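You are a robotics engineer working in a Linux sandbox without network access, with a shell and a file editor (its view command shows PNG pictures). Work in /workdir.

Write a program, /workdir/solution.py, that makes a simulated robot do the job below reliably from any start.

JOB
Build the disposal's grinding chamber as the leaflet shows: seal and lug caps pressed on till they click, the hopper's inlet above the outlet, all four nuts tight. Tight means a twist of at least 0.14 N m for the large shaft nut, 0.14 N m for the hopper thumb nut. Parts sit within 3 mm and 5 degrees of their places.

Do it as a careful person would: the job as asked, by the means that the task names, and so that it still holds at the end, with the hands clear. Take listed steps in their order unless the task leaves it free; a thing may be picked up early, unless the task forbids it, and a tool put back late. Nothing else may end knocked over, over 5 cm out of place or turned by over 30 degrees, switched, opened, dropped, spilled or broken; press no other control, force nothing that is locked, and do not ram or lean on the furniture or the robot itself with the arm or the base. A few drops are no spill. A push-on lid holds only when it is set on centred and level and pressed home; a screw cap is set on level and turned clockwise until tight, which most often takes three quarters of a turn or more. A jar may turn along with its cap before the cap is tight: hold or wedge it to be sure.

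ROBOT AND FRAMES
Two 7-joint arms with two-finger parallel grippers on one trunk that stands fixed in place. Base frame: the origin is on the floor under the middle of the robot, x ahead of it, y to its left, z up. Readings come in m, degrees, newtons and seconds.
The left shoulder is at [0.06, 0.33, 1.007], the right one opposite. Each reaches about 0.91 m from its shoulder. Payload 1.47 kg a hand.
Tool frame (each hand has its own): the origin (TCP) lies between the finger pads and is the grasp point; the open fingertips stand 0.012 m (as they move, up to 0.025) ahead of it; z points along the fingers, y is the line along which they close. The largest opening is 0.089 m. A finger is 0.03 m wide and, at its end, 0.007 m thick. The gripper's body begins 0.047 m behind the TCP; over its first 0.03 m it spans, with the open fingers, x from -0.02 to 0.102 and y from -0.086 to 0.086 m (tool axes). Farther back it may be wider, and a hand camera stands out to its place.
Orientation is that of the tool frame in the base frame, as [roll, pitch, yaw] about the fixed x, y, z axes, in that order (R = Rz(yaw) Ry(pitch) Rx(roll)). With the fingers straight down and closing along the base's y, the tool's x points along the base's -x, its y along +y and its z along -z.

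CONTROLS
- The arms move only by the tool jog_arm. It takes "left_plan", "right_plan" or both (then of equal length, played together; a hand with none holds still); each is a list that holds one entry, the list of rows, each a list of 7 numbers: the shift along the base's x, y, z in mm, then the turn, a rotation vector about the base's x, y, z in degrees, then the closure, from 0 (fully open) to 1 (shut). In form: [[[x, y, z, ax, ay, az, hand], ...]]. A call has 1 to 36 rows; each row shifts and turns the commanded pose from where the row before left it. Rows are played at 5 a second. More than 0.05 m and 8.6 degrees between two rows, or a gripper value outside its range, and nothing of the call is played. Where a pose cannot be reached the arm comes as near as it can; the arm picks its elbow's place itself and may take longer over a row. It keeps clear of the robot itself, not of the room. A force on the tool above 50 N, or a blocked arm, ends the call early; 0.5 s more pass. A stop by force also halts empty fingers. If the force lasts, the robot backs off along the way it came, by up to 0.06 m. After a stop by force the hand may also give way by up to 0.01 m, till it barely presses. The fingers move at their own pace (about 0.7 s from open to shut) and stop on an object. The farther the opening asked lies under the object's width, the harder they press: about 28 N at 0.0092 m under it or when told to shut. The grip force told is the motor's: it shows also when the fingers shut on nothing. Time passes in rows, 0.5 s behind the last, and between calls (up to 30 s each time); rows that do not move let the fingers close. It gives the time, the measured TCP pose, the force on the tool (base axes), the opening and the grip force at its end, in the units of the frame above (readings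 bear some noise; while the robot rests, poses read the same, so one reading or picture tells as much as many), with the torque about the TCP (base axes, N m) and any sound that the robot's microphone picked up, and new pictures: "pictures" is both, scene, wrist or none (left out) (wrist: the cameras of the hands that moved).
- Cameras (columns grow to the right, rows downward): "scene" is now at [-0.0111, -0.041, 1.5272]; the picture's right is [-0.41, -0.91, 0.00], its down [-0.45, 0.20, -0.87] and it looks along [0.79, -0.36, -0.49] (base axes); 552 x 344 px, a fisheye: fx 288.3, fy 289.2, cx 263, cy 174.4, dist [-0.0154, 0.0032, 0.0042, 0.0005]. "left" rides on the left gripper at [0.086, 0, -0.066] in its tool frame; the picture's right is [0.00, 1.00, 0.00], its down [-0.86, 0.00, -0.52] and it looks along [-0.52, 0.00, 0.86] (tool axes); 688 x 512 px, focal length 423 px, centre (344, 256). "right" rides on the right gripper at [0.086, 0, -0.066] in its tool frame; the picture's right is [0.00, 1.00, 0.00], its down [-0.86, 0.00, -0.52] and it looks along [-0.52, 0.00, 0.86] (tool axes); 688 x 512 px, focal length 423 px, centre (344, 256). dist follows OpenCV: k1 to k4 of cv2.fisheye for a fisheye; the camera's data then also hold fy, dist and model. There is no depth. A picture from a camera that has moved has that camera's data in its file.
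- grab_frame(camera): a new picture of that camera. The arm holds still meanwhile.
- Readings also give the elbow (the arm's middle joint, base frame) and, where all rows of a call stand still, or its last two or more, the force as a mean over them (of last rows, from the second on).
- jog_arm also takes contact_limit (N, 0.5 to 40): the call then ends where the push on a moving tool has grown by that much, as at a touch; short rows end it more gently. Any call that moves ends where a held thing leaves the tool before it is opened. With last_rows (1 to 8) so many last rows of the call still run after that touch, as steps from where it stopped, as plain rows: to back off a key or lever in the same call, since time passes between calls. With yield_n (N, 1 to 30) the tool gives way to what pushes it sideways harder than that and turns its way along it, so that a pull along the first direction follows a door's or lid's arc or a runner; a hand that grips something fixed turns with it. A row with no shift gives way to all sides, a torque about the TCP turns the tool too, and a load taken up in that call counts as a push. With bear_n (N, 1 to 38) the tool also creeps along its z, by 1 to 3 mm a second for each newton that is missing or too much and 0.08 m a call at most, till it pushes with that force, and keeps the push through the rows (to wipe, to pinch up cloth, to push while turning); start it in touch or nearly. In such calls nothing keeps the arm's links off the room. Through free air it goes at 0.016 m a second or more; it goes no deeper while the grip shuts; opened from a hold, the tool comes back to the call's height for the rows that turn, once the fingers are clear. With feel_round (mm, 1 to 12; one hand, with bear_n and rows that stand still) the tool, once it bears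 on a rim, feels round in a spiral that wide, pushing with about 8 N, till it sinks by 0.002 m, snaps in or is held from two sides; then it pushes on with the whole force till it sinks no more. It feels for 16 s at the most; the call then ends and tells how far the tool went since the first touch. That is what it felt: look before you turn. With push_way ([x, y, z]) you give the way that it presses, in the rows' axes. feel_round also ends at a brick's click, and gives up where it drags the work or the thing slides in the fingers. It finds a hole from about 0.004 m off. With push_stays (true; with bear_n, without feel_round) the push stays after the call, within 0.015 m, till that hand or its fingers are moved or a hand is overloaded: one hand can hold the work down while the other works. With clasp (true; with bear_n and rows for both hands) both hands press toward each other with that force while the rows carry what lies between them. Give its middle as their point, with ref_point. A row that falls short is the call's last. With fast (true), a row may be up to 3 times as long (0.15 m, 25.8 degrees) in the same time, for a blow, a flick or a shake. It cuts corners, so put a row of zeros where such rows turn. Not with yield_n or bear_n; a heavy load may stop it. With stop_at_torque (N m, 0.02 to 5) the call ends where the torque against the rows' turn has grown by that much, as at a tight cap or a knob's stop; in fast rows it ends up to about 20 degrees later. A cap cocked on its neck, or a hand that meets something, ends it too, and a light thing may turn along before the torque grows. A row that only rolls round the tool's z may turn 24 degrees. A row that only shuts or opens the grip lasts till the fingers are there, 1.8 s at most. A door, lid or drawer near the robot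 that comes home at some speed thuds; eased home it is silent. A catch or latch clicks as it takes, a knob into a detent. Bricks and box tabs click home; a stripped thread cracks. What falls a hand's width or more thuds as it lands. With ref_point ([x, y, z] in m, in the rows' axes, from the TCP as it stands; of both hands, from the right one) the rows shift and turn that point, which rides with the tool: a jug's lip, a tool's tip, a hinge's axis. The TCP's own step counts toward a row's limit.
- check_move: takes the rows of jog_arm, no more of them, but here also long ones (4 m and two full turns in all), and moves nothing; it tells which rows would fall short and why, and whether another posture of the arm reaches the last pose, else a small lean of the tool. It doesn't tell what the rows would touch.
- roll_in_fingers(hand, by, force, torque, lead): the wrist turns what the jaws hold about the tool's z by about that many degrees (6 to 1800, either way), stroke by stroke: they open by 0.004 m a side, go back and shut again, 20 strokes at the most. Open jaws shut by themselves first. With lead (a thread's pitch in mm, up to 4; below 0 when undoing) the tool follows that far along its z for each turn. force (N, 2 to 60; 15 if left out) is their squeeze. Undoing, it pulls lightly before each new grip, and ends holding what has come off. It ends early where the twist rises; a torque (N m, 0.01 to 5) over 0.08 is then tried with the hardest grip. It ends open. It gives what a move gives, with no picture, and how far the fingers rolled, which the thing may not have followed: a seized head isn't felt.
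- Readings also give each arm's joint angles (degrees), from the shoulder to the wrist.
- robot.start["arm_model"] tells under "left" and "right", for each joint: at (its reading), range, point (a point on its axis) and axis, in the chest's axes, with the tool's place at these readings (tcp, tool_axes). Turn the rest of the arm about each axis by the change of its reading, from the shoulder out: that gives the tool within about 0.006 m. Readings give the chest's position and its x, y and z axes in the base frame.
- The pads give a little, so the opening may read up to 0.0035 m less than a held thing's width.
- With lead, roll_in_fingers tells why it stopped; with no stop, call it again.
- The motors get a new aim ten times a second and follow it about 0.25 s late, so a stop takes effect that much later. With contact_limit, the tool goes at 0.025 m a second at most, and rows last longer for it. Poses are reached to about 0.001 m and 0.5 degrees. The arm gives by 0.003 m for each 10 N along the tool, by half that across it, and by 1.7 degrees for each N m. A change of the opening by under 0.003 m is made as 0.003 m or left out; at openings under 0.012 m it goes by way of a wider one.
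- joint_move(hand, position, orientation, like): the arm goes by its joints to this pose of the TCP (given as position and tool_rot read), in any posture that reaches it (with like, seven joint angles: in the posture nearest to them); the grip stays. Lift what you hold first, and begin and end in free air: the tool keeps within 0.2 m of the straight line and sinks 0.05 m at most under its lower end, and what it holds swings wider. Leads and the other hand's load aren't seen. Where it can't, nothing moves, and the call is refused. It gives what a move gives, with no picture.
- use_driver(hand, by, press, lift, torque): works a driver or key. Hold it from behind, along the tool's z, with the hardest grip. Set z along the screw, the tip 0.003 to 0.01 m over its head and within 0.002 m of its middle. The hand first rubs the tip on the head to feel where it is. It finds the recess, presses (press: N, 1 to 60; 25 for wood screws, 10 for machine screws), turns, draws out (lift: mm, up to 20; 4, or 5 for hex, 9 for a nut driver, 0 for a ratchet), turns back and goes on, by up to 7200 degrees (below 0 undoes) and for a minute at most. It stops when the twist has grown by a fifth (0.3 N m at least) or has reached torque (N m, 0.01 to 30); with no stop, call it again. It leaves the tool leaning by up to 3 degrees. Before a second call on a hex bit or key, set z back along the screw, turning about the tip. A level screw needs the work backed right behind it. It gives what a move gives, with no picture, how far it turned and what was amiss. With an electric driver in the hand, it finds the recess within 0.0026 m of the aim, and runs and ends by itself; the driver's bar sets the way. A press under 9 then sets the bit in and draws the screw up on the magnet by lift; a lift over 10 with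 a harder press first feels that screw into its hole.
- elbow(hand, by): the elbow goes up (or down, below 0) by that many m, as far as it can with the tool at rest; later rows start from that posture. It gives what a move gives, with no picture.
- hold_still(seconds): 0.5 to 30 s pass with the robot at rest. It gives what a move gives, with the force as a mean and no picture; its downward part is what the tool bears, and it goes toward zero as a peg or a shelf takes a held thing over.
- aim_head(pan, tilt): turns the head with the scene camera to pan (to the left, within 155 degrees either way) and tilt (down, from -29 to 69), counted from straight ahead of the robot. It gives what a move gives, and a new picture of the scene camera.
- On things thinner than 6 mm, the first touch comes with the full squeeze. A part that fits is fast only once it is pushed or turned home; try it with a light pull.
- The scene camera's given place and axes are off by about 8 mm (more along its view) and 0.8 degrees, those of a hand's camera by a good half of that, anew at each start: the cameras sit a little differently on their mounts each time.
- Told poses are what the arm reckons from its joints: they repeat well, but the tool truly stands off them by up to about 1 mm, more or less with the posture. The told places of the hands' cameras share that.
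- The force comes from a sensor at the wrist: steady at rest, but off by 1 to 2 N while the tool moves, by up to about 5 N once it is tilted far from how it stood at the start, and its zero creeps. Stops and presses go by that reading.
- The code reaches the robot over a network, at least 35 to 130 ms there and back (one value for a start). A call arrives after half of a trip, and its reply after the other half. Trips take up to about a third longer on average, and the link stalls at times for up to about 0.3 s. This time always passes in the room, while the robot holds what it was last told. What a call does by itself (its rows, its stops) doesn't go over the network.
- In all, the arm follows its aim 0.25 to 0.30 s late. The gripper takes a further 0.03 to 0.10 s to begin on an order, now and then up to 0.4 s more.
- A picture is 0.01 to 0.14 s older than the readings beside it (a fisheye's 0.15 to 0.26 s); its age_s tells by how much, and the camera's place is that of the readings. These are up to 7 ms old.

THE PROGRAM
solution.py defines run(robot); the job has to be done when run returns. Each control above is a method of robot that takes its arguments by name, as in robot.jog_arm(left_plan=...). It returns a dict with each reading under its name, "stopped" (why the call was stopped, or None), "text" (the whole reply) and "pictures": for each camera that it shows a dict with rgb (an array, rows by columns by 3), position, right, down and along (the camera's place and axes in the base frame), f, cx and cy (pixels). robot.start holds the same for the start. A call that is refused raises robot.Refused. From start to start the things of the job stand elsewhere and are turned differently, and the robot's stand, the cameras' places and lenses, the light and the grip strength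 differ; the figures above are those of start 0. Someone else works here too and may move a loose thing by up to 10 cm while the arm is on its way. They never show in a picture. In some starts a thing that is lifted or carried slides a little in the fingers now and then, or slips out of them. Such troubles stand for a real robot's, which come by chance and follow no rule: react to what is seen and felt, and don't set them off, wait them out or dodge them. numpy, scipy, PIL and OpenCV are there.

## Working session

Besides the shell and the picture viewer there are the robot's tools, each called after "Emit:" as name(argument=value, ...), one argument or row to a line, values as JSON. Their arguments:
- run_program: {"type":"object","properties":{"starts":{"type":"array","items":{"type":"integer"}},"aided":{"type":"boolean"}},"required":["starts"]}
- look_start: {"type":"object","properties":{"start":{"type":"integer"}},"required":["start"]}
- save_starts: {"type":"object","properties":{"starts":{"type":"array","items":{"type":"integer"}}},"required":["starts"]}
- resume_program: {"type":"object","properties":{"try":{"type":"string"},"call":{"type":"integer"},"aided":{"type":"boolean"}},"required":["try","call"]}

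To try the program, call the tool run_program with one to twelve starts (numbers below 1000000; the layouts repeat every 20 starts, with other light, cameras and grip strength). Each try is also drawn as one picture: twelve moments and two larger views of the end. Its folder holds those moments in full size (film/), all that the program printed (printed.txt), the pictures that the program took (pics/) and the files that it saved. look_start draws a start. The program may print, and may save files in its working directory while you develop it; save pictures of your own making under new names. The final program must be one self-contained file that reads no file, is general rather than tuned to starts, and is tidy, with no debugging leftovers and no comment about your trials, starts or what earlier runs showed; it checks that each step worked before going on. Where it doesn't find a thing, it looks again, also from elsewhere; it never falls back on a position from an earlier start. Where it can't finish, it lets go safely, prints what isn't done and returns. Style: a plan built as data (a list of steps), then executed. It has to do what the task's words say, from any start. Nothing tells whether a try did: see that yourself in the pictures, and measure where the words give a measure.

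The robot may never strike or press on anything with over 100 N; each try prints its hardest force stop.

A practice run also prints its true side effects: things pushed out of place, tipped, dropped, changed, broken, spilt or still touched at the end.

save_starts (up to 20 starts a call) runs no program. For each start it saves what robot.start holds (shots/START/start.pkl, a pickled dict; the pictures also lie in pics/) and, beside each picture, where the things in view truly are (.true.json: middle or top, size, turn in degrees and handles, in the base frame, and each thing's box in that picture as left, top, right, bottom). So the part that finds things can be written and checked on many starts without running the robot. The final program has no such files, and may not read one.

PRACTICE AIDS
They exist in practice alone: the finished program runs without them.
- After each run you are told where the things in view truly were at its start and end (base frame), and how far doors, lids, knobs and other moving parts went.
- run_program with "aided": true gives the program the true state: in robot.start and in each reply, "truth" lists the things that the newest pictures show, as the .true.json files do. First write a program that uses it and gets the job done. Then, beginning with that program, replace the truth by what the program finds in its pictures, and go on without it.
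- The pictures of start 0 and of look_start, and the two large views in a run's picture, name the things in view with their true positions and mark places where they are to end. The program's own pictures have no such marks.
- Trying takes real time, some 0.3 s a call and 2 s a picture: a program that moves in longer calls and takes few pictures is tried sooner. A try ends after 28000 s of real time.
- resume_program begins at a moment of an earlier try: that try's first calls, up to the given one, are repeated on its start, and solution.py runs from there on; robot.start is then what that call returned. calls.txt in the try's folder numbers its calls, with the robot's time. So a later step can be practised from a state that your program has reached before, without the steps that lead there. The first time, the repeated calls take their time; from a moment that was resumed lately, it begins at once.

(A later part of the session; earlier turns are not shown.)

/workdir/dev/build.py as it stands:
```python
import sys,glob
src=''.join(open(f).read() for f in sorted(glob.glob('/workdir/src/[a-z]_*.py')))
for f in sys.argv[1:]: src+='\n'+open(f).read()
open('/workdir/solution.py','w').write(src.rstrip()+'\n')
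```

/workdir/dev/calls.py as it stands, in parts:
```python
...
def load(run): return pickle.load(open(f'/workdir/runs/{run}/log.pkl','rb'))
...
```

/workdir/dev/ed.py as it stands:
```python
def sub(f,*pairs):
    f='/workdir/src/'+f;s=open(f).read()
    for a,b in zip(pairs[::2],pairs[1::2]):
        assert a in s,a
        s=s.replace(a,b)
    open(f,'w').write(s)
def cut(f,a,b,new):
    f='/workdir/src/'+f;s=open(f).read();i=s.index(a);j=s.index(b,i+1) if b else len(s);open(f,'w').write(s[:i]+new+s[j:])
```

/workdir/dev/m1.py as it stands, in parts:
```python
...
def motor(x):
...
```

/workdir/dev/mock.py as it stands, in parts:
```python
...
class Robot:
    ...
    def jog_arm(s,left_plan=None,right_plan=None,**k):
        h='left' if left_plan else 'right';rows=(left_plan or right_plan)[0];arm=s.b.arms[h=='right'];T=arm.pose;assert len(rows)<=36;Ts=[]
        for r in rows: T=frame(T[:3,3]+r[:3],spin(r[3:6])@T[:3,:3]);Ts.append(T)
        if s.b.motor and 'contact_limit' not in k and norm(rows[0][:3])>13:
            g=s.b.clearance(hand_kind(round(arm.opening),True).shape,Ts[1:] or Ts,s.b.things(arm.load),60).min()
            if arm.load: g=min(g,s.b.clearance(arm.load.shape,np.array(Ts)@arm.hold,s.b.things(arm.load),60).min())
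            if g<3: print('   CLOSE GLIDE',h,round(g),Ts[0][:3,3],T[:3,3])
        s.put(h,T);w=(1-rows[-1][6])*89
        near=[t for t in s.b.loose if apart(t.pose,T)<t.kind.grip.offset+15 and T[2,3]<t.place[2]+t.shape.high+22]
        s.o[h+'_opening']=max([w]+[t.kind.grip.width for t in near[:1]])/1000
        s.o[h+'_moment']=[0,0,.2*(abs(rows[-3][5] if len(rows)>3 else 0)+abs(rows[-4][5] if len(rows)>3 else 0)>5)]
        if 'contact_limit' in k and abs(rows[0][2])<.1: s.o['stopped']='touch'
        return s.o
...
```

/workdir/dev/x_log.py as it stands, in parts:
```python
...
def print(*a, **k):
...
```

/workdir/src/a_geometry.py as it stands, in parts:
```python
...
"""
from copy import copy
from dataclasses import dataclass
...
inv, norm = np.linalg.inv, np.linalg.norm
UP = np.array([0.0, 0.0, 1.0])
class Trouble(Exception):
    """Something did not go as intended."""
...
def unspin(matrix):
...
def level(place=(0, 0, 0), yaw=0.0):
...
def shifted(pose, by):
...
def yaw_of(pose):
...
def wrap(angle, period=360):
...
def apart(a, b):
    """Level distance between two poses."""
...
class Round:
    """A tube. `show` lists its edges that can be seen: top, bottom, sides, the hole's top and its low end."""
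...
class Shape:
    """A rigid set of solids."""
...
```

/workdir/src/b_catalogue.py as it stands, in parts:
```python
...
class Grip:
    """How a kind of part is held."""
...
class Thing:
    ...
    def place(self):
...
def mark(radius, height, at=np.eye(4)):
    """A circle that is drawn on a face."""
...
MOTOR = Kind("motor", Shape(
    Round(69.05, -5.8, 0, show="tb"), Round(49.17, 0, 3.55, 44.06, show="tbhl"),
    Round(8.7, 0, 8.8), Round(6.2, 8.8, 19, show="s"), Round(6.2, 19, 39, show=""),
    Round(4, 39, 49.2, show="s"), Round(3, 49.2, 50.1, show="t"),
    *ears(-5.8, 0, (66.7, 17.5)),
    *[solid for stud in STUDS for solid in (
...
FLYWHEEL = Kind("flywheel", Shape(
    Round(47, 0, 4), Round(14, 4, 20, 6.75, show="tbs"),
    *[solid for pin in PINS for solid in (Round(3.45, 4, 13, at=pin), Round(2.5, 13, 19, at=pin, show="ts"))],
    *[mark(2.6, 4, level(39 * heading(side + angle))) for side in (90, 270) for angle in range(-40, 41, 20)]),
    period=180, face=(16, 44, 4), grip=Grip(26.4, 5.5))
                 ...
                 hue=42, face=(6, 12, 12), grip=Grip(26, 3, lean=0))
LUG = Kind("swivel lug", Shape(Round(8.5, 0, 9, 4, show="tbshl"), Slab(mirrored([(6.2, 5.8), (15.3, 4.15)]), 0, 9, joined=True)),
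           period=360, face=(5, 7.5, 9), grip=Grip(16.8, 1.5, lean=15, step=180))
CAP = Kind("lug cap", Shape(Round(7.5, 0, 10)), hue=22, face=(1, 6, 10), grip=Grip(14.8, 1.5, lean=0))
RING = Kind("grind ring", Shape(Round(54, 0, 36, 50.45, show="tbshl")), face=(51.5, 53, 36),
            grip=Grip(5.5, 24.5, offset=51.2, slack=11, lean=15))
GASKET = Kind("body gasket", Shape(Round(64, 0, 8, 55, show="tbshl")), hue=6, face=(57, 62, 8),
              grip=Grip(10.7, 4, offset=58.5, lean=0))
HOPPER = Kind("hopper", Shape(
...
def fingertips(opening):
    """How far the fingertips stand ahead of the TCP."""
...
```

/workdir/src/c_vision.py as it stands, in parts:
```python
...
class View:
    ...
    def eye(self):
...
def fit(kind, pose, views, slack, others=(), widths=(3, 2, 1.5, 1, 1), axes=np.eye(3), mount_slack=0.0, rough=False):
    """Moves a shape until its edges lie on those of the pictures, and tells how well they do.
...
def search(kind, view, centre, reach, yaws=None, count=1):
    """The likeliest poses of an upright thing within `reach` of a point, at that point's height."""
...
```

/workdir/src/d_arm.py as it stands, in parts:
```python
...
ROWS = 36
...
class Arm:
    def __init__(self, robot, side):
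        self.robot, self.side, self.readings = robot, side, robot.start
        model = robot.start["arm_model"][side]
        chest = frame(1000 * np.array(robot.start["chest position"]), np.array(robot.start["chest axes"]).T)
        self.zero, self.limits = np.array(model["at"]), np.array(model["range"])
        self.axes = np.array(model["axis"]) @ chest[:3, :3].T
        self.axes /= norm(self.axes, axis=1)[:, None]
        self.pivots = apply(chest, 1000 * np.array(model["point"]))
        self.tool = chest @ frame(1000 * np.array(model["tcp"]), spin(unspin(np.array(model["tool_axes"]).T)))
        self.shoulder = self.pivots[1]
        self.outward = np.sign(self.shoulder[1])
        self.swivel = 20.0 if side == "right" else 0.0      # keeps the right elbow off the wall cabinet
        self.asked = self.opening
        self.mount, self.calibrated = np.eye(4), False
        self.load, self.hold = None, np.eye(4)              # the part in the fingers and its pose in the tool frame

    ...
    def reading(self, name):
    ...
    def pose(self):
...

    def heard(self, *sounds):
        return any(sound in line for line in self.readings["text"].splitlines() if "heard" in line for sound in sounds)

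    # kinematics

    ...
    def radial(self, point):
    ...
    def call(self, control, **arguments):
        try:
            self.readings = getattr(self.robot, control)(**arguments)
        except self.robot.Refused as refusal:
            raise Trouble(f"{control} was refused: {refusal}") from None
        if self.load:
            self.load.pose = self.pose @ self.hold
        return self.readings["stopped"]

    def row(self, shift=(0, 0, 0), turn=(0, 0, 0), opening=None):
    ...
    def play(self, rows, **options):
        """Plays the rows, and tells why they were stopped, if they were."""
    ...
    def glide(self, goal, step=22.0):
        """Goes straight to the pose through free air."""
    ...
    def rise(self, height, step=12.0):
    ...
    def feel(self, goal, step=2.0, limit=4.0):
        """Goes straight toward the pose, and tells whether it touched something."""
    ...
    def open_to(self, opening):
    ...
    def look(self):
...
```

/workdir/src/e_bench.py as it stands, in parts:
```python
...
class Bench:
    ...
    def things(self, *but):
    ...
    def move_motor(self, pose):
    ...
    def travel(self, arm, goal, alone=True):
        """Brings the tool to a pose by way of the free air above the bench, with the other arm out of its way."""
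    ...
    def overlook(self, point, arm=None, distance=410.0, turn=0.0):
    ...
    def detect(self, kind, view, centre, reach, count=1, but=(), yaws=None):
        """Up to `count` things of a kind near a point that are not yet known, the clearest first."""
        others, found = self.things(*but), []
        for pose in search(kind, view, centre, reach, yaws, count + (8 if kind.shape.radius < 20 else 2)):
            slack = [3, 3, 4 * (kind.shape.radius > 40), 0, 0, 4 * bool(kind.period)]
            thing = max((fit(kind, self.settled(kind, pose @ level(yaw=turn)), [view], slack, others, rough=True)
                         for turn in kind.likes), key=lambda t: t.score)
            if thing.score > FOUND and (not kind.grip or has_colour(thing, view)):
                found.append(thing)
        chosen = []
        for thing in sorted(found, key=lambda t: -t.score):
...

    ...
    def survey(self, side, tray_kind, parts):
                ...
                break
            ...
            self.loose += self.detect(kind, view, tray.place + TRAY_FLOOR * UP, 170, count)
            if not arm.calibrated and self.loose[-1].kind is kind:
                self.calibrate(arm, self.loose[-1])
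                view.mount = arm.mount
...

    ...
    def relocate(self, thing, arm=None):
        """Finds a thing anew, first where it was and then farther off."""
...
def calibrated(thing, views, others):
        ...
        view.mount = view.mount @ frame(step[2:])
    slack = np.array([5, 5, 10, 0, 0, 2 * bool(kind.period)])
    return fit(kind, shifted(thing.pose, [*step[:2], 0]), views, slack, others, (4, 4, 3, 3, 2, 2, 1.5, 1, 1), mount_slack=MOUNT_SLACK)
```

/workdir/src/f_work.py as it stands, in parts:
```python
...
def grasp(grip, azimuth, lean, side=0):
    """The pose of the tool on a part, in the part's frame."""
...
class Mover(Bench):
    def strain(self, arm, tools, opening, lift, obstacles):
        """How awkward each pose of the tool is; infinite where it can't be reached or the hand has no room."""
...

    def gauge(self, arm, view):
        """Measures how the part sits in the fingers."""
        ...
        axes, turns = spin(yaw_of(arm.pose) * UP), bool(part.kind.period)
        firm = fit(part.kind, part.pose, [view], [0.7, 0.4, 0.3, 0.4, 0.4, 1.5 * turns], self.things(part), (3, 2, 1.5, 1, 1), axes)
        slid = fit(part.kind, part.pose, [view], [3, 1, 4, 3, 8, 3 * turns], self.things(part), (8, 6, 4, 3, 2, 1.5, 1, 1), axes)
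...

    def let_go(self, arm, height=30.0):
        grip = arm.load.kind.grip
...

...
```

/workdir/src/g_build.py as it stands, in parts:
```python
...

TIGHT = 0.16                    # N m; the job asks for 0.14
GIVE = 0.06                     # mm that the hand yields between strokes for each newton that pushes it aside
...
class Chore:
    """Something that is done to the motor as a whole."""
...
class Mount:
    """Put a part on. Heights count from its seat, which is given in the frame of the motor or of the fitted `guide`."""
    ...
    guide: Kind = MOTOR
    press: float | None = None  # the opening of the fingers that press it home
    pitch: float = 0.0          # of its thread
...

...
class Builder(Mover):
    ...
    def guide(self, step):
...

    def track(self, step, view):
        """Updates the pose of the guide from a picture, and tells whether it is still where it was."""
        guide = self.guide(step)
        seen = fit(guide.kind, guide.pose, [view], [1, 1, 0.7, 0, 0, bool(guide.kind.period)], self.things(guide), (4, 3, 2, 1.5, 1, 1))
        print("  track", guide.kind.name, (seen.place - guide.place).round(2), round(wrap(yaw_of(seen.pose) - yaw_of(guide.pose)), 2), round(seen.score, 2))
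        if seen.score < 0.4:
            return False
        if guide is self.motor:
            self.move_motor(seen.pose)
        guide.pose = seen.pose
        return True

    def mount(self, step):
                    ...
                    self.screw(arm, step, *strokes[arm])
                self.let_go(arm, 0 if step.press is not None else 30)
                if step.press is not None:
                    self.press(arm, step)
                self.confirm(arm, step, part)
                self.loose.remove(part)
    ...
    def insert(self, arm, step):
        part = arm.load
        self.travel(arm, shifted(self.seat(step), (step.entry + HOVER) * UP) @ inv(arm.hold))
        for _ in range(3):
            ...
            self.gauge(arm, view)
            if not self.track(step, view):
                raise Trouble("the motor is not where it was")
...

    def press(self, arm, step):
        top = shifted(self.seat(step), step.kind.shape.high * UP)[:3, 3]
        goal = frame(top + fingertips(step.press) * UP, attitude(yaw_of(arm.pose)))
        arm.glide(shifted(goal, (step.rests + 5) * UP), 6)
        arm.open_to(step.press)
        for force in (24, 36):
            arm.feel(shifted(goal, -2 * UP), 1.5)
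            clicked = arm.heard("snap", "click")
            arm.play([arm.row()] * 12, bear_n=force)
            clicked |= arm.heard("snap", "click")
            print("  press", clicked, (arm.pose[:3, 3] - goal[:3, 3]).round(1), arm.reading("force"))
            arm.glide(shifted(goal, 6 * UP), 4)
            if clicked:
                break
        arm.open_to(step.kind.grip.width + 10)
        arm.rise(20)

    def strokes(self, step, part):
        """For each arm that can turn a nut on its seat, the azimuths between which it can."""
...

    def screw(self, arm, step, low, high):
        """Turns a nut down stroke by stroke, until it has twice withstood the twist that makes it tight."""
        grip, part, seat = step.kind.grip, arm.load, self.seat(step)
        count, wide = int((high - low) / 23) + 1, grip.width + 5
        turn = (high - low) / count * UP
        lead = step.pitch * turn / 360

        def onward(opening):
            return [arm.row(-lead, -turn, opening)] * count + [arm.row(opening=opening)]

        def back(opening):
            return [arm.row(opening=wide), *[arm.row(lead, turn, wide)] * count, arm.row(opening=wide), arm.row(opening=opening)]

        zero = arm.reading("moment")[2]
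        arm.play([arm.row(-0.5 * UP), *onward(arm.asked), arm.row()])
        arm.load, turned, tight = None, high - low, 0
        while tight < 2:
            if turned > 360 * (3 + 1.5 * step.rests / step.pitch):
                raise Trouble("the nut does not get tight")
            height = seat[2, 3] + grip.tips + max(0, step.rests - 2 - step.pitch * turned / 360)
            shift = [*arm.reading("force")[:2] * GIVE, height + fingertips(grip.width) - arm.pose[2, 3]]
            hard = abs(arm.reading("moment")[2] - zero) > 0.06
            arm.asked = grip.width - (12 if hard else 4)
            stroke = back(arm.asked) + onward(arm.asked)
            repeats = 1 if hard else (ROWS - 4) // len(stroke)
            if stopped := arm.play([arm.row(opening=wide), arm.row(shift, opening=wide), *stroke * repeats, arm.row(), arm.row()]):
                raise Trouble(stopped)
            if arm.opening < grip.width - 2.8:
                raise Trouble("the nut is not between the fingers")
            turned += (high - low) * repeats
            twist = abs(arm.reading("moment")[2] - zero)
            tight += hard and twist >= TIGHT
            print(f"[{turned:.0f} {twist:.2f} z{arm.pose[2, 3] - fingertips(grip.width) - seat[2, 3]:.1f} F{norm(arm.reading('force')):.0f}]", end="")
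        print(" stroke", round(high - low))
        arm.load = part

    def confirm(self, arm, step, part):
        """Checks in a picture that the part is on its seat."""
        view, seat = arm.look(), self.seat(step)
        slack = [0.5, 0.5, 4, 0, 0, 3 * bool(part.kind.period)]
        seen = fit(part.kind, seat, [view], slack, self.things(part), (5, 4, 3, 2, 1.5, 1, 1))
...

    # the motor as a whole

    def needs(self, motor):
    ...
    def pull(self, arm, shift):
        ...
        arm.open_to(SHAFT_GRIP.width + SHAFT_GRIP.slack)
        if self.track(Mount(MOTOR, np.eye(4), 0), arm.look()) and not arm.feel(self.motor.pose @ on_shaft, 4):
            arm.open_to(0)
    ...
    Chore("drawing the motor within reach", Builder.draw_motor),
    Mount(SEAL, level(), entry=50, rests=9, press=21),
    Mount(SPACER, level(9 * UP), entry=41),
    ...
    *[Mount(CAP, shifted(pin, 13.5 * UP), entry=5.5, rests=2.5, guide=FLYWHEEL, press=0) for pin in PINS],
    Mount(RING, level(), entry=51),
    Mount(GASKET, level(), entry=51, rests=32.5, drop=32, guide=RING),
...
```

View /tmp/m.png

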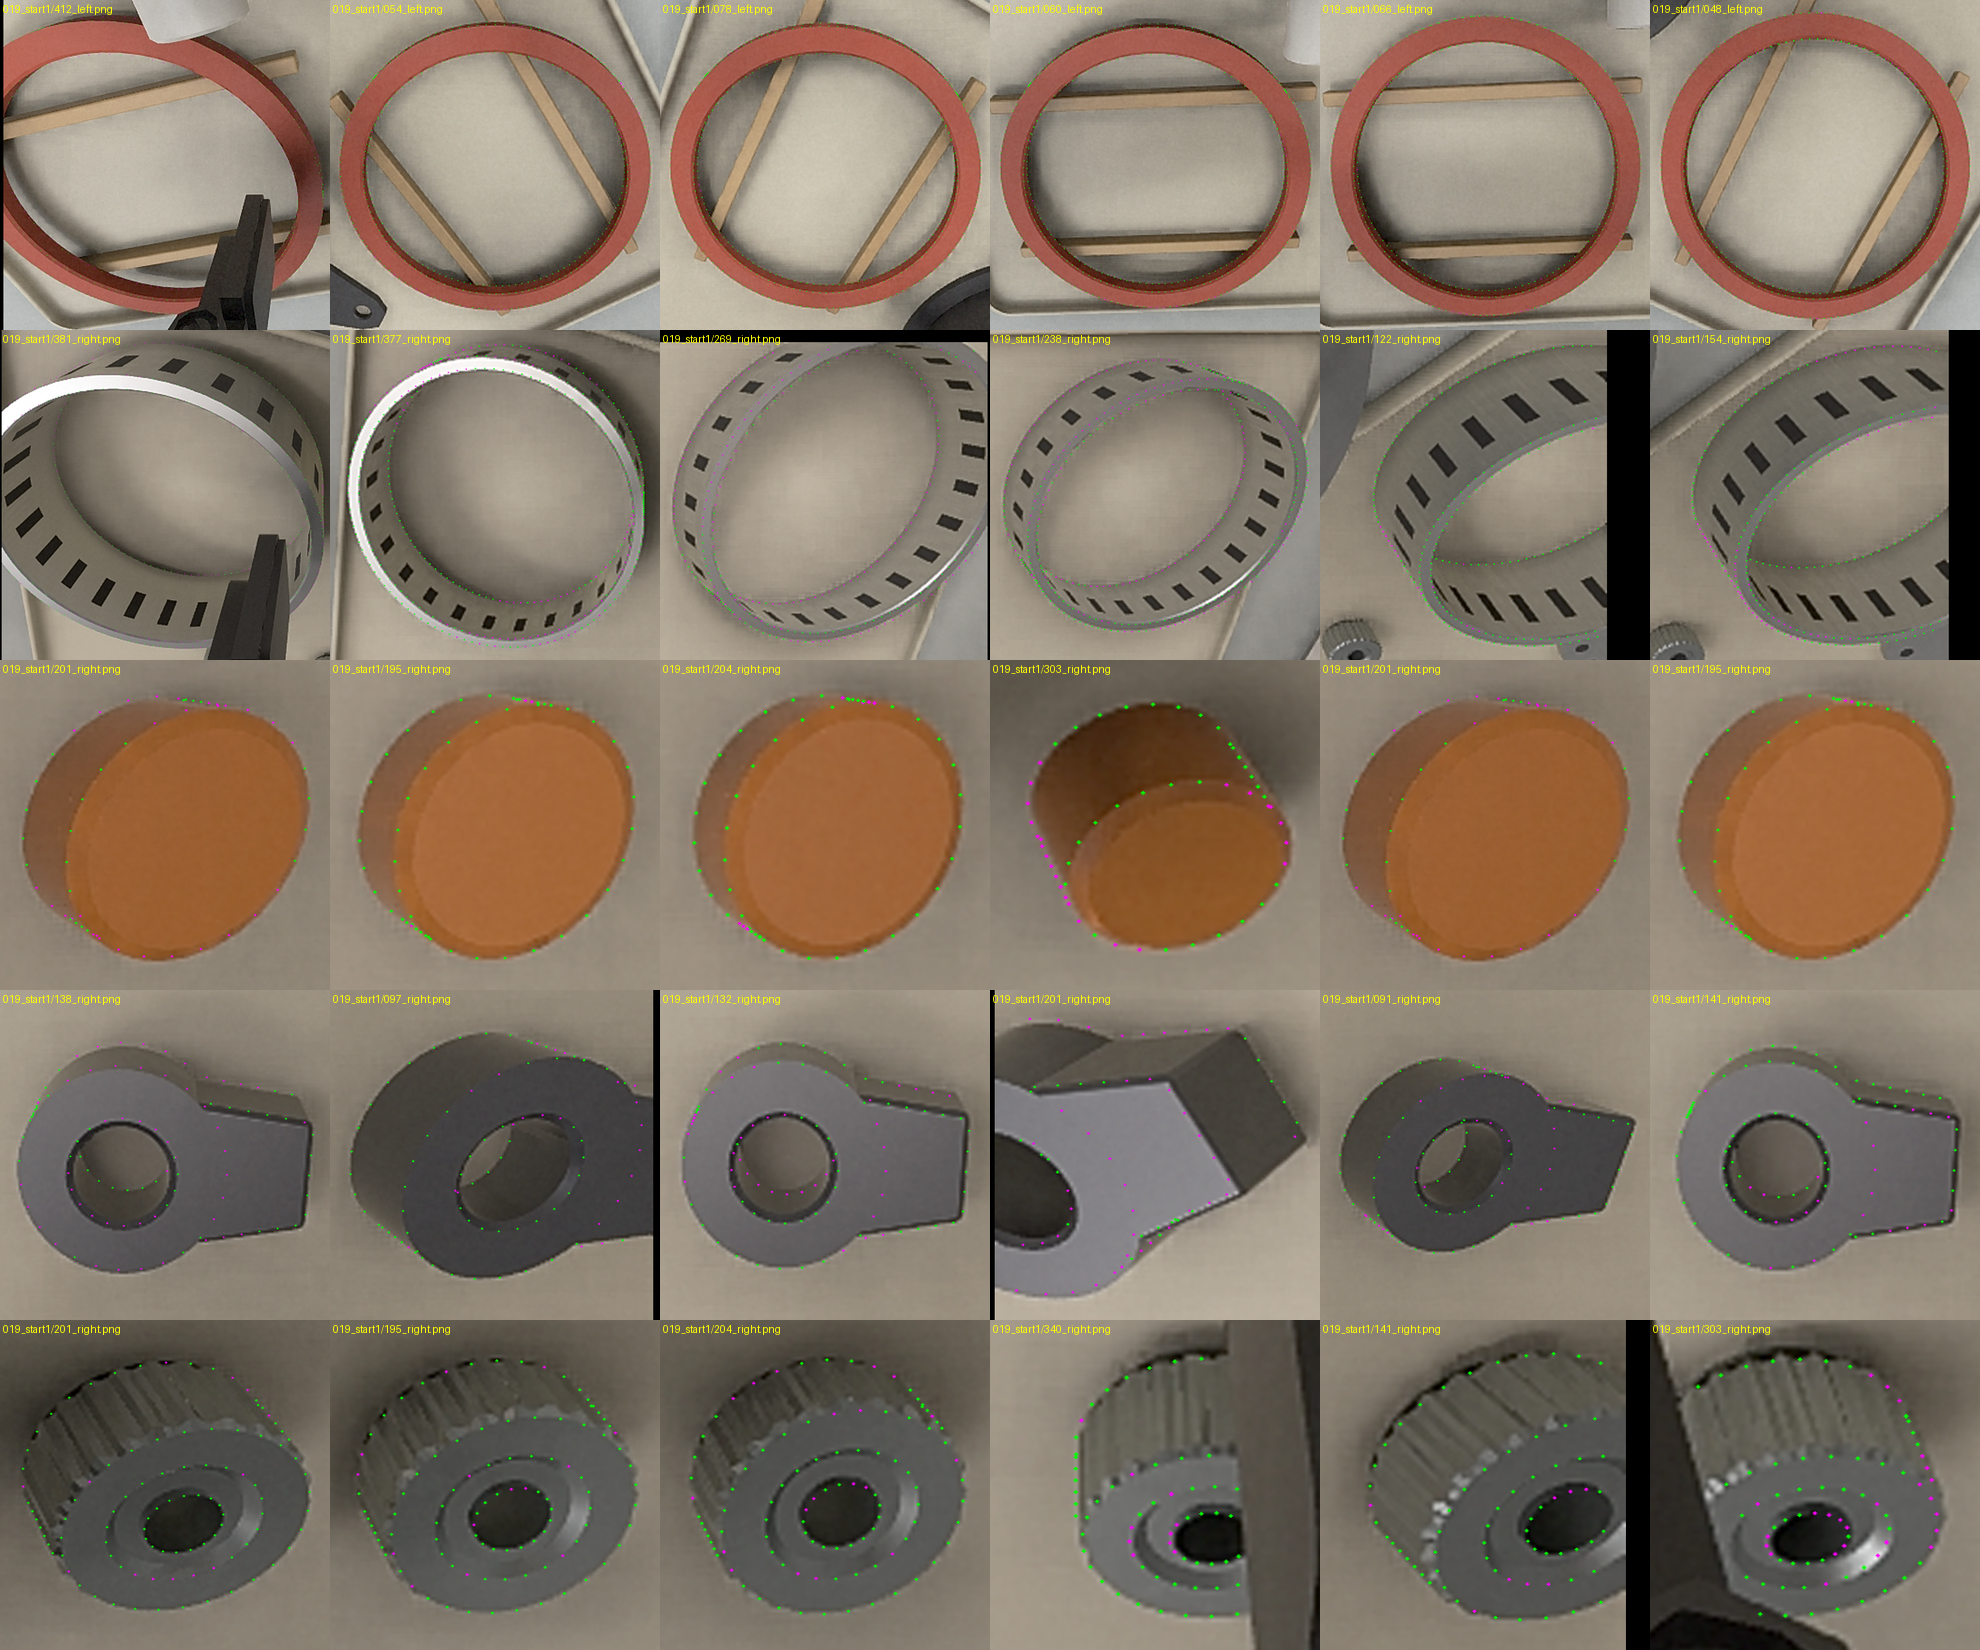

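```bash
cd /workdir && python3 - <<'EOF'
import sys;sys.path.insert(0,'dev')
from ed import *
sub('b_catalogue.py','Shape(Round(7.5, 0, 10))','Shape(Round(7.45, 0, 9.15), Round(6.5, 9.15, 10, show="t"))',
'Round(64, 0, 8, 55, show="tbshl"))','Round(64, 2, 8.1, 54.6, show="tbshl"), Round(63, 0, 2, 55.5, show=""))',
'Grip(10.7, 4, offset','Grip(10.7, 3.5, offset',
'Round(8.5, 0, 9, 4, show="tbshl"), Slab','Round(8.5, 0, 9, 4, show="tbsl"), mark(4.5, 9), Slab',
'Round(54, 0, 36, 50.45,','Round(54, 0, 36, 50.35,')
sub('d_arm.py','''    def heard(self, *sounds):
        return any(sound in line for line in self.readings["text"].splitlines() if "heard" in line for sound in sounds)

''','','''        self.asked = self.opening
''','''        self.asked, self.clicked = self.opening, False
''','''        if self.load:
            self.load.pose''','''        self.clicked |= bool(re.search(r"heard.*(snap|click)", self.readings["text"]))
        if self.load:
            self.load.pose''')
sub('a_geometry.py','from copy import copy','import re\nfrom copy import copy')
sub('e_bench.py','slack = [3, 3, 4 * (kind.shape.radius > 40), 0, 0, 4 * bool(kind.period)]','slack = [3, 3, 0.3 if kind.grip else 4, 0, 0, 4 * bool(kind.period)]',
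'slack = np.array([5, 5, 10, 0, 0, 2 * bool(kind.period)])','slack = np.array([5, 5, 0.7 if kind.grip else 10, 0, 0, 2 * bool(kind.period)])',
'''            if not arm.calibrated and self.loose[-1].kind is kind:
''','''            if not arm.calibrated and self.loose[-1].kind is kind:
''')
cut('f_work.py','        firm = fit(part.kind','    def let_go(','''        firm = fit(part.kind, part.pose, [view], [2, 0.5, 0, 0.3, 0.3, 2 * turns], self.things(part), (5, 4, 3, 2, 1.5, 1, 1), axes)
        slid = fit(part.kind, part.pose, [view], [3, 1, 4, 3, 8, 3 * turns], self.things(part), (8, 6, 4, 3, 2, 1.5, 1, 1), axes)
        for name, t in (("firm", firm), ("slid", slid)):
            print("  " + name, ((t.place - part.place) @ axes).round(2), (unspin(t.pose[:3, :3] @ part.pose[:3, :3].T) @ axes).round(1), round(t.score, 2), end="")
        print()
        best = slid if slid.score > firm.score + 0.1 and part.shape.radius > 40 else firm
        if best.score < 0.3:
            raise Trouble(f"the {part.kind.name} does not show in the fingers")
        part.pose, arm.hold = best.pose, inv(arm.pose) @ best.pose

''')
cut('g_build.py','        seen = fit(guide.kind, guide.pose','        print("  track"','''        seen = self.examine(guide, view, (-7, -3.5, 0, 3.5, 7) if guide.kind is FLYWHEEL else (0,))
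''')
sub('g_build.py','''    def track(self''','''    def examine(self, thing, view, turns=(0,), lift=0.5):
        """A thing that has hardly moved, as a picture shows it; it may have made one of the turns."""
        slack = [1, 1, lift, 0, 0, 2 * bool(thing.kind.period)]
        return max((fit(thing.kind, thing.pose @ level(yaw=turn), [view], slack, self.things(thing), (4, 3, 2, 1.5, 1, 1))
                    for turn in turns), key=lambda seen: seen.score)

    def track(self''','''                self.let_go(arm, 0 if step.press is not None else 30)
                if step.press is not None:
                    self.press(arm, step)
''','''                if step.snaps:
                    self.press(arm, step)
                self.let_go(arm)
''','    press: float | None = None  # the opening of the fingers that press it home','    snaps: bool = False         # whether it is pressed on till it clicks',
'press=21','snaps=True','press=0','snaps=True','''        part = arm.load
        self.travel(arm, shifted(self.seat''','''        part, arm.clicked = arm.load, False
        self.travel(arm, shifted(self.seat''',
'    Mount(RING,','    Chore("truing up the flywheel and its lugs", Builder.true_up),\n    Mount(RING,')
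cut('g_build.py','    def press(','    def strokes(','''    def press(self, arm, step):
        """Presses the held part on till it clicks. A soft one is let go and pressed on its top."""
        part, grip = arm.load, step.kind.grip
        if grip.squeeze < 5:
            self.let_go(arm, part.shape.high + 4)
            arm.open_to(grip.width - 15)
        for force in (14, 22, 32):
            arm.feel(shifted(arm.pose, -25 * UP), 1.5, force + 8 * (grip.squeeze < 5))
            print("  press", force, arm.clicked, round(arm.pose[2, 3] - self.seat(step)[2, 3] - fingertips(arm.opening), 1), arm.reading("force"))
            if arm.clicked:
                if not arm.load:
                    arm.rise(4)
                arm.load = part
                return
        raise Trouble("it does not click")

''')
cut('g_build.py','    def screw(','    def confirm(','''    def screw(self, arm, step, low, high):
        """Runs a nut down and twists it tight: to the twist that counts, then beyond it, and once more as a check."""
        grip, part, seat = step.kind.grip, arm.load, self.seat(step)
        wide, middle, turned = grip.width + 5, (low + high) / 2, 0.0
        arm.load = None

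        def roll(angle, pace, opening):
            count = int(abs(angle) / pace) + 1
            return [arm.row(step.pitch * angle / count / 360 * UP, angle / count * UP, opening)] * count + [arm.row(opening=opening)]

        def twist(torque, squeeze, pace, span):
            nonlocal turned
            arm.asked = grip.width - squeeze
            height = seat[2, 3] + grip.tips + max(0, step.rests - 2 - step.pitch * turned / 360)
            shift = [*arm.reading("force")[:2] * GIVE, height + fingertips(grip.width) - arm.pose[2, 3]]
            rows = [arm.row(opening=wide), arm.row(shift, opening=wide), *roll(high - middle - wrap(yaw_of(arm.pose) - middle), 23, wide)]
            onward = [arm.row(), *roll(-span, pace, arm.asked)]
            again = [arm.row(opening=wide), *roll(span, 23, wide), *onward]
            repeats = (ROWS - 1 - len(rows) - len(onward)) // len(again) * (pace > 20)
            stopped = arm.play([*rows, *onward, *again * repeats, arm.row()], stop_at_torque=torque)
            print(f"[{turned:.0f}{' STOP' * bool(stopped)} {torque} M{arm.reading('moment')[2]:.2f} F{norm(arm.reading('force')):.0f} a{high - yaw_of(arm.pose):.0f}]", end="")
            if stopped and "torque" not in stopped:
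                raise Trouble(stopped)
            if arm.opening < grip.width - 2.8:
                raise Trouble("the nut is not between the fingers")
            turned += span * (repeats + 1) / (1 + bool(stopped))
            return bool(stopped)

        arm.play([arm.row(-0.5 * UP), *roll(low - high, 23, arm.asked)])
        while turned < 360 * (3 + 1.5 * step.rests / step.pitch):
            if twist(SNUG, 4, 23, high - low):
                firmly = [twist(torque, 12, 4, min(high - low, 70)) for torque in (TIGHT, TIGHT + 0.06, TIGHT)]
                if firmly[-1] and any(firmly[:2]):
                    arm.load = part
                    print(" stroke", round(high - low))
                    return
        raise Trouble("the nut does not get tight")

''')
sub('g_build.py','TIGHT = 0.16                    # N m; the job asks for 0.14','SNUG, TIGHT = 0.11, 0.17        # N m; the job asks for 0.14',
'''    # the motor as a whole
''','''    def true_up(self):
        """Turns the flywheel, which has play on its shaft, back by a cap, and then each lug by itself."""
        wheel, caps, lugs = ([t for t in self.fitted if t.kind is kind] for kind in (FLYWHEEL, CAP, LUG))
        wheel, arm = wheel[0], self.arms[1]
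        for _ in range(6):
            view = self.overlook(wheel.place, arm, 200, wrap(yaw_of(self.motor.pose) + 90 - arm.radial(wheel.place), 180))[1]
            if not (self.track(self.motor, view) and self.track(wheel, view)):
                self.relocate(self.motor, arm)
                continue
            for lug in lugs:
                lug.pose = self.examine(lug, view, range(-12, 13, 6)).pose
            askew = {t: wrap(yaw_of(t.pose) - yaw_of(self.motor.pose), t.kind.period) for t in (wheel, *lugs)}
            print("  askew", np.round(list(askew.values()), 1))
            if not (thing := next((t for t in askew if abs(askew[t]) > 2.2), None)):
                return
            self.twiddle(arm, min(caps, key=lambda cap: apart(cap.pose, arm.pose)) if thing is wheel else thing, thing.place, -askew[thing])
        raise Trouble("they stay askew")

    def twiddle(self, arm, part, pivot, angle):
        """Takes hold of a fitted part and turns it about a pivot."""
        grip = part.kind.grip
        tools = [level(part.place, yaw_of(self.motor.pose if part.kind is CAP else part.pose)) @ grasp(grip, azimuth, 0) for azimuth in (0, 180)]
        tool = tools[self.strain(arm, tools, grip.width + grip.slack, 30, self.things()).argmin()]
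        arm.open_to(grip.width + grip.slack)
        self.travel(arm, shifted(tool, 35 * UP))
        if not arm.feel(tool, 3):
            arm.open_to(grip.width - grip.squeeze)
            arm.glide(level(pivot, angle) @ level(-pivot) @ arm.pose, 1)
            arm.open_to(grip.width + grip.slack)
        arm.rise(35)

    # the motor as a whole
''')
cut('g_build.py','    def track(self','        seen = self.examine(guide','''    def track(self, guide, view):
        """Updates the pose of the motor or a fitted part from a picture, and tells whether it is still about where it was."""
''')
sub('g_build.py','''        if guide is self.motor:
            self.move_motor(seen.pose)
        guide.pose = seen.pose
''','''        riders = {MOTOR: self.fitted, FLYWHEEL: [t for t in self.fitted if t.kind in (LUG, CAP)]}.get(guide.kind, [])
        for rider in riders:
            rider.pose = seen.pose @ inv(guide.pose) @ rider.pose
        guide.pose = seen.pose
''','self.track(step, view)','self.track(self.guide(step), view)','self.track(Mount(MOTOR, np.eye(4), 0), arm.look())','self.track(self.motor, arm.look())')
sub('g_build.py','''        view, seat = arm.look(), self.seat(step)
''','''        self.track(self.guide(step), view := arm.look())
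        seat = self.seat(step)
''')
EOF
python3 - <<'EOF'
s=open('/workdir/dev/mock.py').read()
s=s.replace("near=[t for t in s.b.loose if apart(t.pose,T)<t.kind.grip.offset+15 and T[2,3]<t.place[2]+t.shape.high+22]","near=[t for t in s.b.loose if apart(t.pose,T)<t.kind.grip.offset+15 and T[2,3]<t.place[2]+t.shape.high+22+10*('stop_at_torque' in k)]")
s=s.replace("        if 'contact_limit' in k and abs","        if 'stop_at_torque' in k: s.o['stopped']='torque'\n        if 'contact_limit' in k and abs")
s=s.replace("    def gauge(","    def examine(s,t,*a): return t\n    def gauge(")
open('/workdir/dev/mock.py','w').write(s)
EOF
python3 dev/build.py dev/x_log.py; cd dev; python3 mock.py 1 3 | sed 's/   CLOSE GLIDE[^;]*;//g' | cut -c1-400
```

```text
== 1 seal:r0/0 spacer:r0/0 flywheel:r0/1 nut:r0/1 ~114 lug:r0/2  lug:r0/2 cap:r0/1 cap:r0/1 ring:r0/1 gasket:l0/6 hopper:l0/6 nut:r0/7 ~72 nut:r0/2 ~68 nut:r0/6 ~48 RETURN [0. 0. 0.] -93.0; 9 s

== 3 DRAW [-68. -15.   0.] 8.0; seal:r0/0 spacer:r0/0 flywheel:r10/13 nut:r0/1 ~114 lug:r0/2  lug:r0/2 cap:r0/1 cap:r0/1 ring:r0/1 gasket:l0/6 hopper:l10/16 nut:r0/4 ~72 nut:r0/7 ~72 nut:r0/3 ~52 RETURN [68.4 14.9  0. ] -95.0;    lean 64.99999999999997 [inf inf  7. inf inf inf inf]; RETURN [0. 0. 0.] -95.0; 8 s
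```

```bash
cd /workdir; grep -ih "torque\|twist" runs/0{08,09,12,13}*/printed.txt | cut -c1-260 | sort | uniq | head -8; python3 - <<'EOF'
import sys;sys.path.insert(0,'dev')
from ed import *
sub('g_build.py','''            if stopped and "torque" not in stopped:''','''            if stopped and not re.search("torque|twist", stopped):''')
EOF
python3 dev/build.py dev/x_log.py
```

```text
stroke 255.9 [445.2, -22.8, 928.8] [180.0, -0.2, 88.8] F [-0.6, 0.6, 0.1] M [0.0, -0.07, -0.03] 25.2 28.0 stopped in row 4 (right hand): the torque grew by the amount asked; the commanded pose is now the measured one ['hardest press of base, trunk or arm so fa
strokes 593.7 [537.2, -28.9, 899.3] [-179.9, -0.2, -26.4] F [0.0, 0.8, 1.5] M [-0.03, -0.1, -0.06] 21.2 18.1 stopped in row 8 (right hand): the torque grew by the amount asked; the commanded pose is now the measured one ['hardest press of base, trunk or arm so
```

Emit:
run_program(
  starts=[1,3,6,14],
  aided=true,
)

```text
start 1: the program ran to its end; ended at 123 s after 80 calls; force stops 0; side effects: none; picture: runs/020_start1/film.png
truly, at the start (base frame, m): compact disposal motor middle [0.447, -0.023, 0.825], turned -93.0 degrees; shaft spacer middle [0.288, -0.281, 0.749], turned -90.0 degrees; flywheel middle [0.506, -0.374, 0.754], turned -90.0 degrees; swivel lug middle [0.347, -0.229, 0.748], turned -90.0 degrees; swivel lug middle [0.346, -0.285, 0.748], turned -90.0 degrees; grind ring middle [0.503, -0.252, 0.762], turned -90.0 degrees; body gasket middle [0.375, 0.305, 0.756], turned -92.0 degrees; hopper middle [0.525, 0.247, 0.796], turned -92.0 degrees; shaft seal middle [0.289, -0.225, 0.748], turned -90.0 degrees; large shaft nut middle [0.288, -0.337, 0.75], turned -90.0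 degrees; lug cap middle [0.346, -0.338, 0.749], turned -90.0 degrees; lug cap middle [0.346, -0.394, 0.749], turned -90.0 degrees; hopper thumb nut middle [0.288, -0.393, 0.75], turned -90.0 degrees; hopper thumb nut middle [0.404, -0.282, 0.75], turned -90.0 degrees; hopper thumb nut middle [0.404, -0.338, 0.75], turned -90.0 degrees; flywheel tray middle [0.406, -0.31, 0.745], turned -90.0 degrees
truly, at the end (base frame, m): compact disposal motor middle [0.447, -0.023, 0.825], turned -93.0 degrees; shaft spacer middle [0.288, -0.281, 0.749], turned -90.0 degrees; swivel lug middle [0.347, -0.229, 0.748], turned -90.0 degrees; swivel lug middle [0.346, -0.285, 0.748], turned -90.0 degrees; grind ring middle [0.503, -0.252, 0.762], turned -90.0 degrees; body gasket middle [0.375, 0.305, 0.756], turned -92.0 degrees; hopper middle [0.525, 0.247, 0.796], turned -92.0 degrees; shaft seal middle [0.289, -0.226, 0.748], turned -90.0 degrees; large shaft nut middle [0.288, -0.337, 0.75], turned -90.0 degrees; hopper thumb nut middle [0.288, -0.393, 0.75], turned -90.0 degrees; flywheel tray middle [0.406, -0.31, 0.745], turned -90.0 degrees; hopper tray middle [0.463, 0.267, 0.746], turned -92.0 degrees; grinding chamber leaflet middle [0.725, -0.266, 0.873], turned -97.0 degrees
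fitting a shaft seal: stopped in row 4 (right hand): the held thing left the tool; the commanded pose is now the measured one
Stopped while fitting a shaft seal: stopped in row 4 (right hand): the held thing left the tool; the commanded pose is now the measured one.

start 3: the program ran to its end; ended at 610 s after 381 calls; force stops 0; side effects: cham gasket is still touched; picture: runs/020_start3/film.png
truly, at the start (base frame, m): compact disposal motor middle [0.679, -0.068, 0.825], turned -95.0 degrees; shaft spacer middle [0.573, -0.329, 0.749], turned -88.0 degrees; flywheel middle [0.794, -0.414, 0.754], turned -88.0 degrees; swivel lug middle [0.629, -0.275, 0.748], turned -88.0 degrees; swivel lug middle [0.631, -0.33, 0.748], turned -88.0 degrees; grind ring middle [0.786, -0.292, 0.762], turned -88.0 degrees; body gasket middle [0.642, 0.255, 0.756], turned -96.0 degrees; hopper middle [0.788, 0.187, 0.796], turned -96.0 degrees; shaft seal middle [0.571, -0.273, 0.748], turned -88.0 degrees; large shaft nut middle [0.575, -0.385, 0.75], turned -88.0 degrees; lug cap middle [0.633, -0.383, 0.749], turned -88.0 degrees; lug cap middle [0.635, -0.439, 0.749], turned -88.0 degrees; hopper thumb nut middle [0.577, -0.441, 0.75], turned -88.0 degrees; hopper thumb nut middle [0.689, -0.325, 0.75], turned -88.0 degrees; hopper thumb nut middle [0.691, -0.381, 0.75], turned -88.0 degrees; flywheel tray middle [0.692, -0.353, 0.745], turned -88.0 degrees
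truly, at the end (base frame, m): compact disposal motor middle [0.614, -0.084, 0.825], turned -96.0 degrees; flywheel middle [0.613, -0.083, 0.89], turned -95.0 degrees; swivel lug middle [0.616, -0.056, 0.889], turned -95.0 degrees; swivel lug middle [0.611, -0.117, 0.889], turned -94.0 degrees; grind ring middle [0.613, -0.083, 0.879], turned -80.0 degrees; body gasket middle [0.611, -0.084, 0.925], turned -132.0 degrees; hopper middle [0.788, 0.187, 0.796], turned -96.0 degrees; large shaft nut middle [0.613, -0.084, 0.907], turned 6.0 degrees; lug cap middle [0.616, -0.053, 0.899], turned -2.0 degrees; lug cap middle [0.611, -0.114, 0.899], turned -4.0 degrees; flywheel tray middle [0.692, -0.353, 0.745], turned -88.0 degrees; hopper tray middle [0.728, 0.211, 0.746], turned -96.0 degrees
fitting a body gasket: the motor is not where it was
Stopped while fitting a body gasket: the motor is not where it was.

start 6: the program ran to its end; ended at 576 s after 373 calls; force stops 0; side effects: cham hopper is still touched; picture: runs/020_start6/film.png
truly, at the start (base frame, m): compact disposal motor middle [0.519, -0.472, 0.825], turned -54.0 degrees; shaft spacer middle [0.277, -0.572, 0.749], turned -134.0 degrees; flywheel middle [0.371, -0.79, 0.754], turned -134.0 degrees; swivel lug middle [0.355, -0.575, 0.748], turned -134.0 degrees; swivel lug middle [0.317, -0.615, 0.748], turned -134.0 degrees; grind ring middle [0.452, -0.699, 0.762], turned -134.0 degrees; body gasket middle [0.713, -0.236, 0.756], turned -127.0 degrees; hopper middle [0.804, -0.37, 0.796], turned -127.0 degrees; shaft seal middle [0.316, -0.532, 0.748], turned -134.0 degrees; large shaft nut middle [0.238, -0.613, 0.75], turned -134.0 degrees; lug cap middle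 [0.28, -0.653, 0.749], turned -134.0 degrees; lug cap middle [0.242, -0.693, 0.749], turned -134.0 degrees; hopper thumb nut middle [0.2, -0.653, 0.75], turned -134.0 degrees; hopper thumb nut middle [0.361, -0.653, 0.75], turned -134.0 degrees; hopper thumb nut middle [0.322, -0.693, 0.75], turned -134.0 degrees; flywheel tray middle [0.343, -0.674, 0.745], turned -134.0 degrees
truly, at the end (base frame, m): compact disposal motor middle [0.519, -0.472, 0.825], turned -54.0 degrees; flywheel middle [0.517, -0.473, 0.89], turned -53.0 degrees; grind ring middle [0.517, -0.473, 0.879], turned -112.0 degrees; body gasket middle [0.518, -0.471, 0.865], turned -166.0 degrees; hopper middle [0.525, -0.468, 0.973], turned -54.0 degrees; large shaft nut middle [0.517, -0.473, 0.907], turned -33.0 degrees; flywheel tray middle [0.343, -0.674, 0.745], turned -134.0 degrees; hopper tray middle [0.764, -0.318, 0.746], turned -127.0 degrees
fitting a hopper: the motor is not where it was
Stopped while fitting a hopper: the motor is not where it was.

start 14: the program crashed; ended at 628 s after 372 calls; force stops 0; side effects: cham ring is still touched; picture: runs/020_start14/film.png
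truly, at the start (base frame, m): compact disposal motor middle [0.716, -0.028, 0.825], turned -167.0 degrees; shaft spacer middle [0.541, -0.272, 0.749], turned -89.0 degrees; flywheel middle [0.76, -0.359, 0.754], turned -89.0 degrees; swivel lug middle [0.597, -0.218, 0.748], turned -89.0 degrees; swivel lug middle [0.599, -0.274, 0.748], turned -89.0 degrees; grind ring middle [0.754, -0.238, 0.762], turned -89.0 degrees; body gasket middle [0.614, 0.278, 0.756], turned -81.0 degrees; hopper middle [0.773, 0.251, 0.796], turned -81.0 degrees; shaft seal middle [0.539, -0.216, 0.748], turned -89.0 degrees; large shaft nut middle [0.542, -0.328, 0.75], turned -89.0 degrees; lug cap middle [0.6, -0.327, 0.749], turned -89.0 degrees; lug cap middle [0.601, -0.383, 0.749], turned -89.0 degrees; hopper thumb nut middle [0.543, -0.384, 0.75], turned -89.0 degrees; hopper thumb nut middle [0.656, -0.27, 0.75], turned -89.0 degrees; hopper thumb nut middle [0.658, -0.326, 0.75], turned -89.0 degrees; flywheel tray middle [0.659, -0.298, 0.745], turned -89.0 degrees
truly, at the end (base frame, m): compact disposal motor middle [0.586, -0.052, 0.825], turned -175.0 degrees; flywheel middle [0.586, -0.05, 0.89], turned 8.0 degrees; swivel lug middle [0.613, -0.046, 0.889], turned -171.0 degrees; swivel lug middle [0.552, -0.055, 0.889], turned -173.0 degrees; grind ring middle [0.586, -0.051, 0.879], turned -68.0 degrees; body gasket middle [0.614, 0.278, 0.756], turned -81.0 degrees; hopper middle [0.773, 0.251, 0.796], turned -81.0 degrees; large shaft nut middle [0.586, -0.05, 0.907], turned -16.0 degrees; lug cap middle [0.616, -0.046, 0.899], turned -97.0 degrees; lug cap middle [0.555, -0.054, 0.899], turned -79.0 degrees; hopper thumb nut middle [0.543, -0.384, 0.75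], turned -89.0 degrees; hopper tray middle [0.708, 0.258, 0.746], turned -81.0 degrees; flywheel tray middle [0.659, -0.298, 0.745], turned -89.0 degrees
Traceback (most recent call last):
  File "solution.py", line 1396, in run
    try: _run(_Logged(robot))
         ~~~~^^^^^^^^^^^^^^^^
  File "solution.py", line 1369, in run
    step.do(builder)
    ~~~~~~~^^^^^^^^^
  File "solution.py", line 1067, in do
    builder.mount(self)
    ~~~~~~~~~~~~~^^^^^^
  File "solution.py", line 1105, in mount
    self.insert(arm, step)
    ~~~~~~~~~~~^^^^^^^^^^^
  File "solution.py", line 1138, in insert
    print("  felt", (part.place - seat[:3, 3]).round(2), arm.reading("force"), arm.readings["stopped"][:90])
                                                                               ~~~~~~~~~~~~~~~~~~~~~~~^^^^^
TypeError: 'NoneType' object is not subscriptable
```

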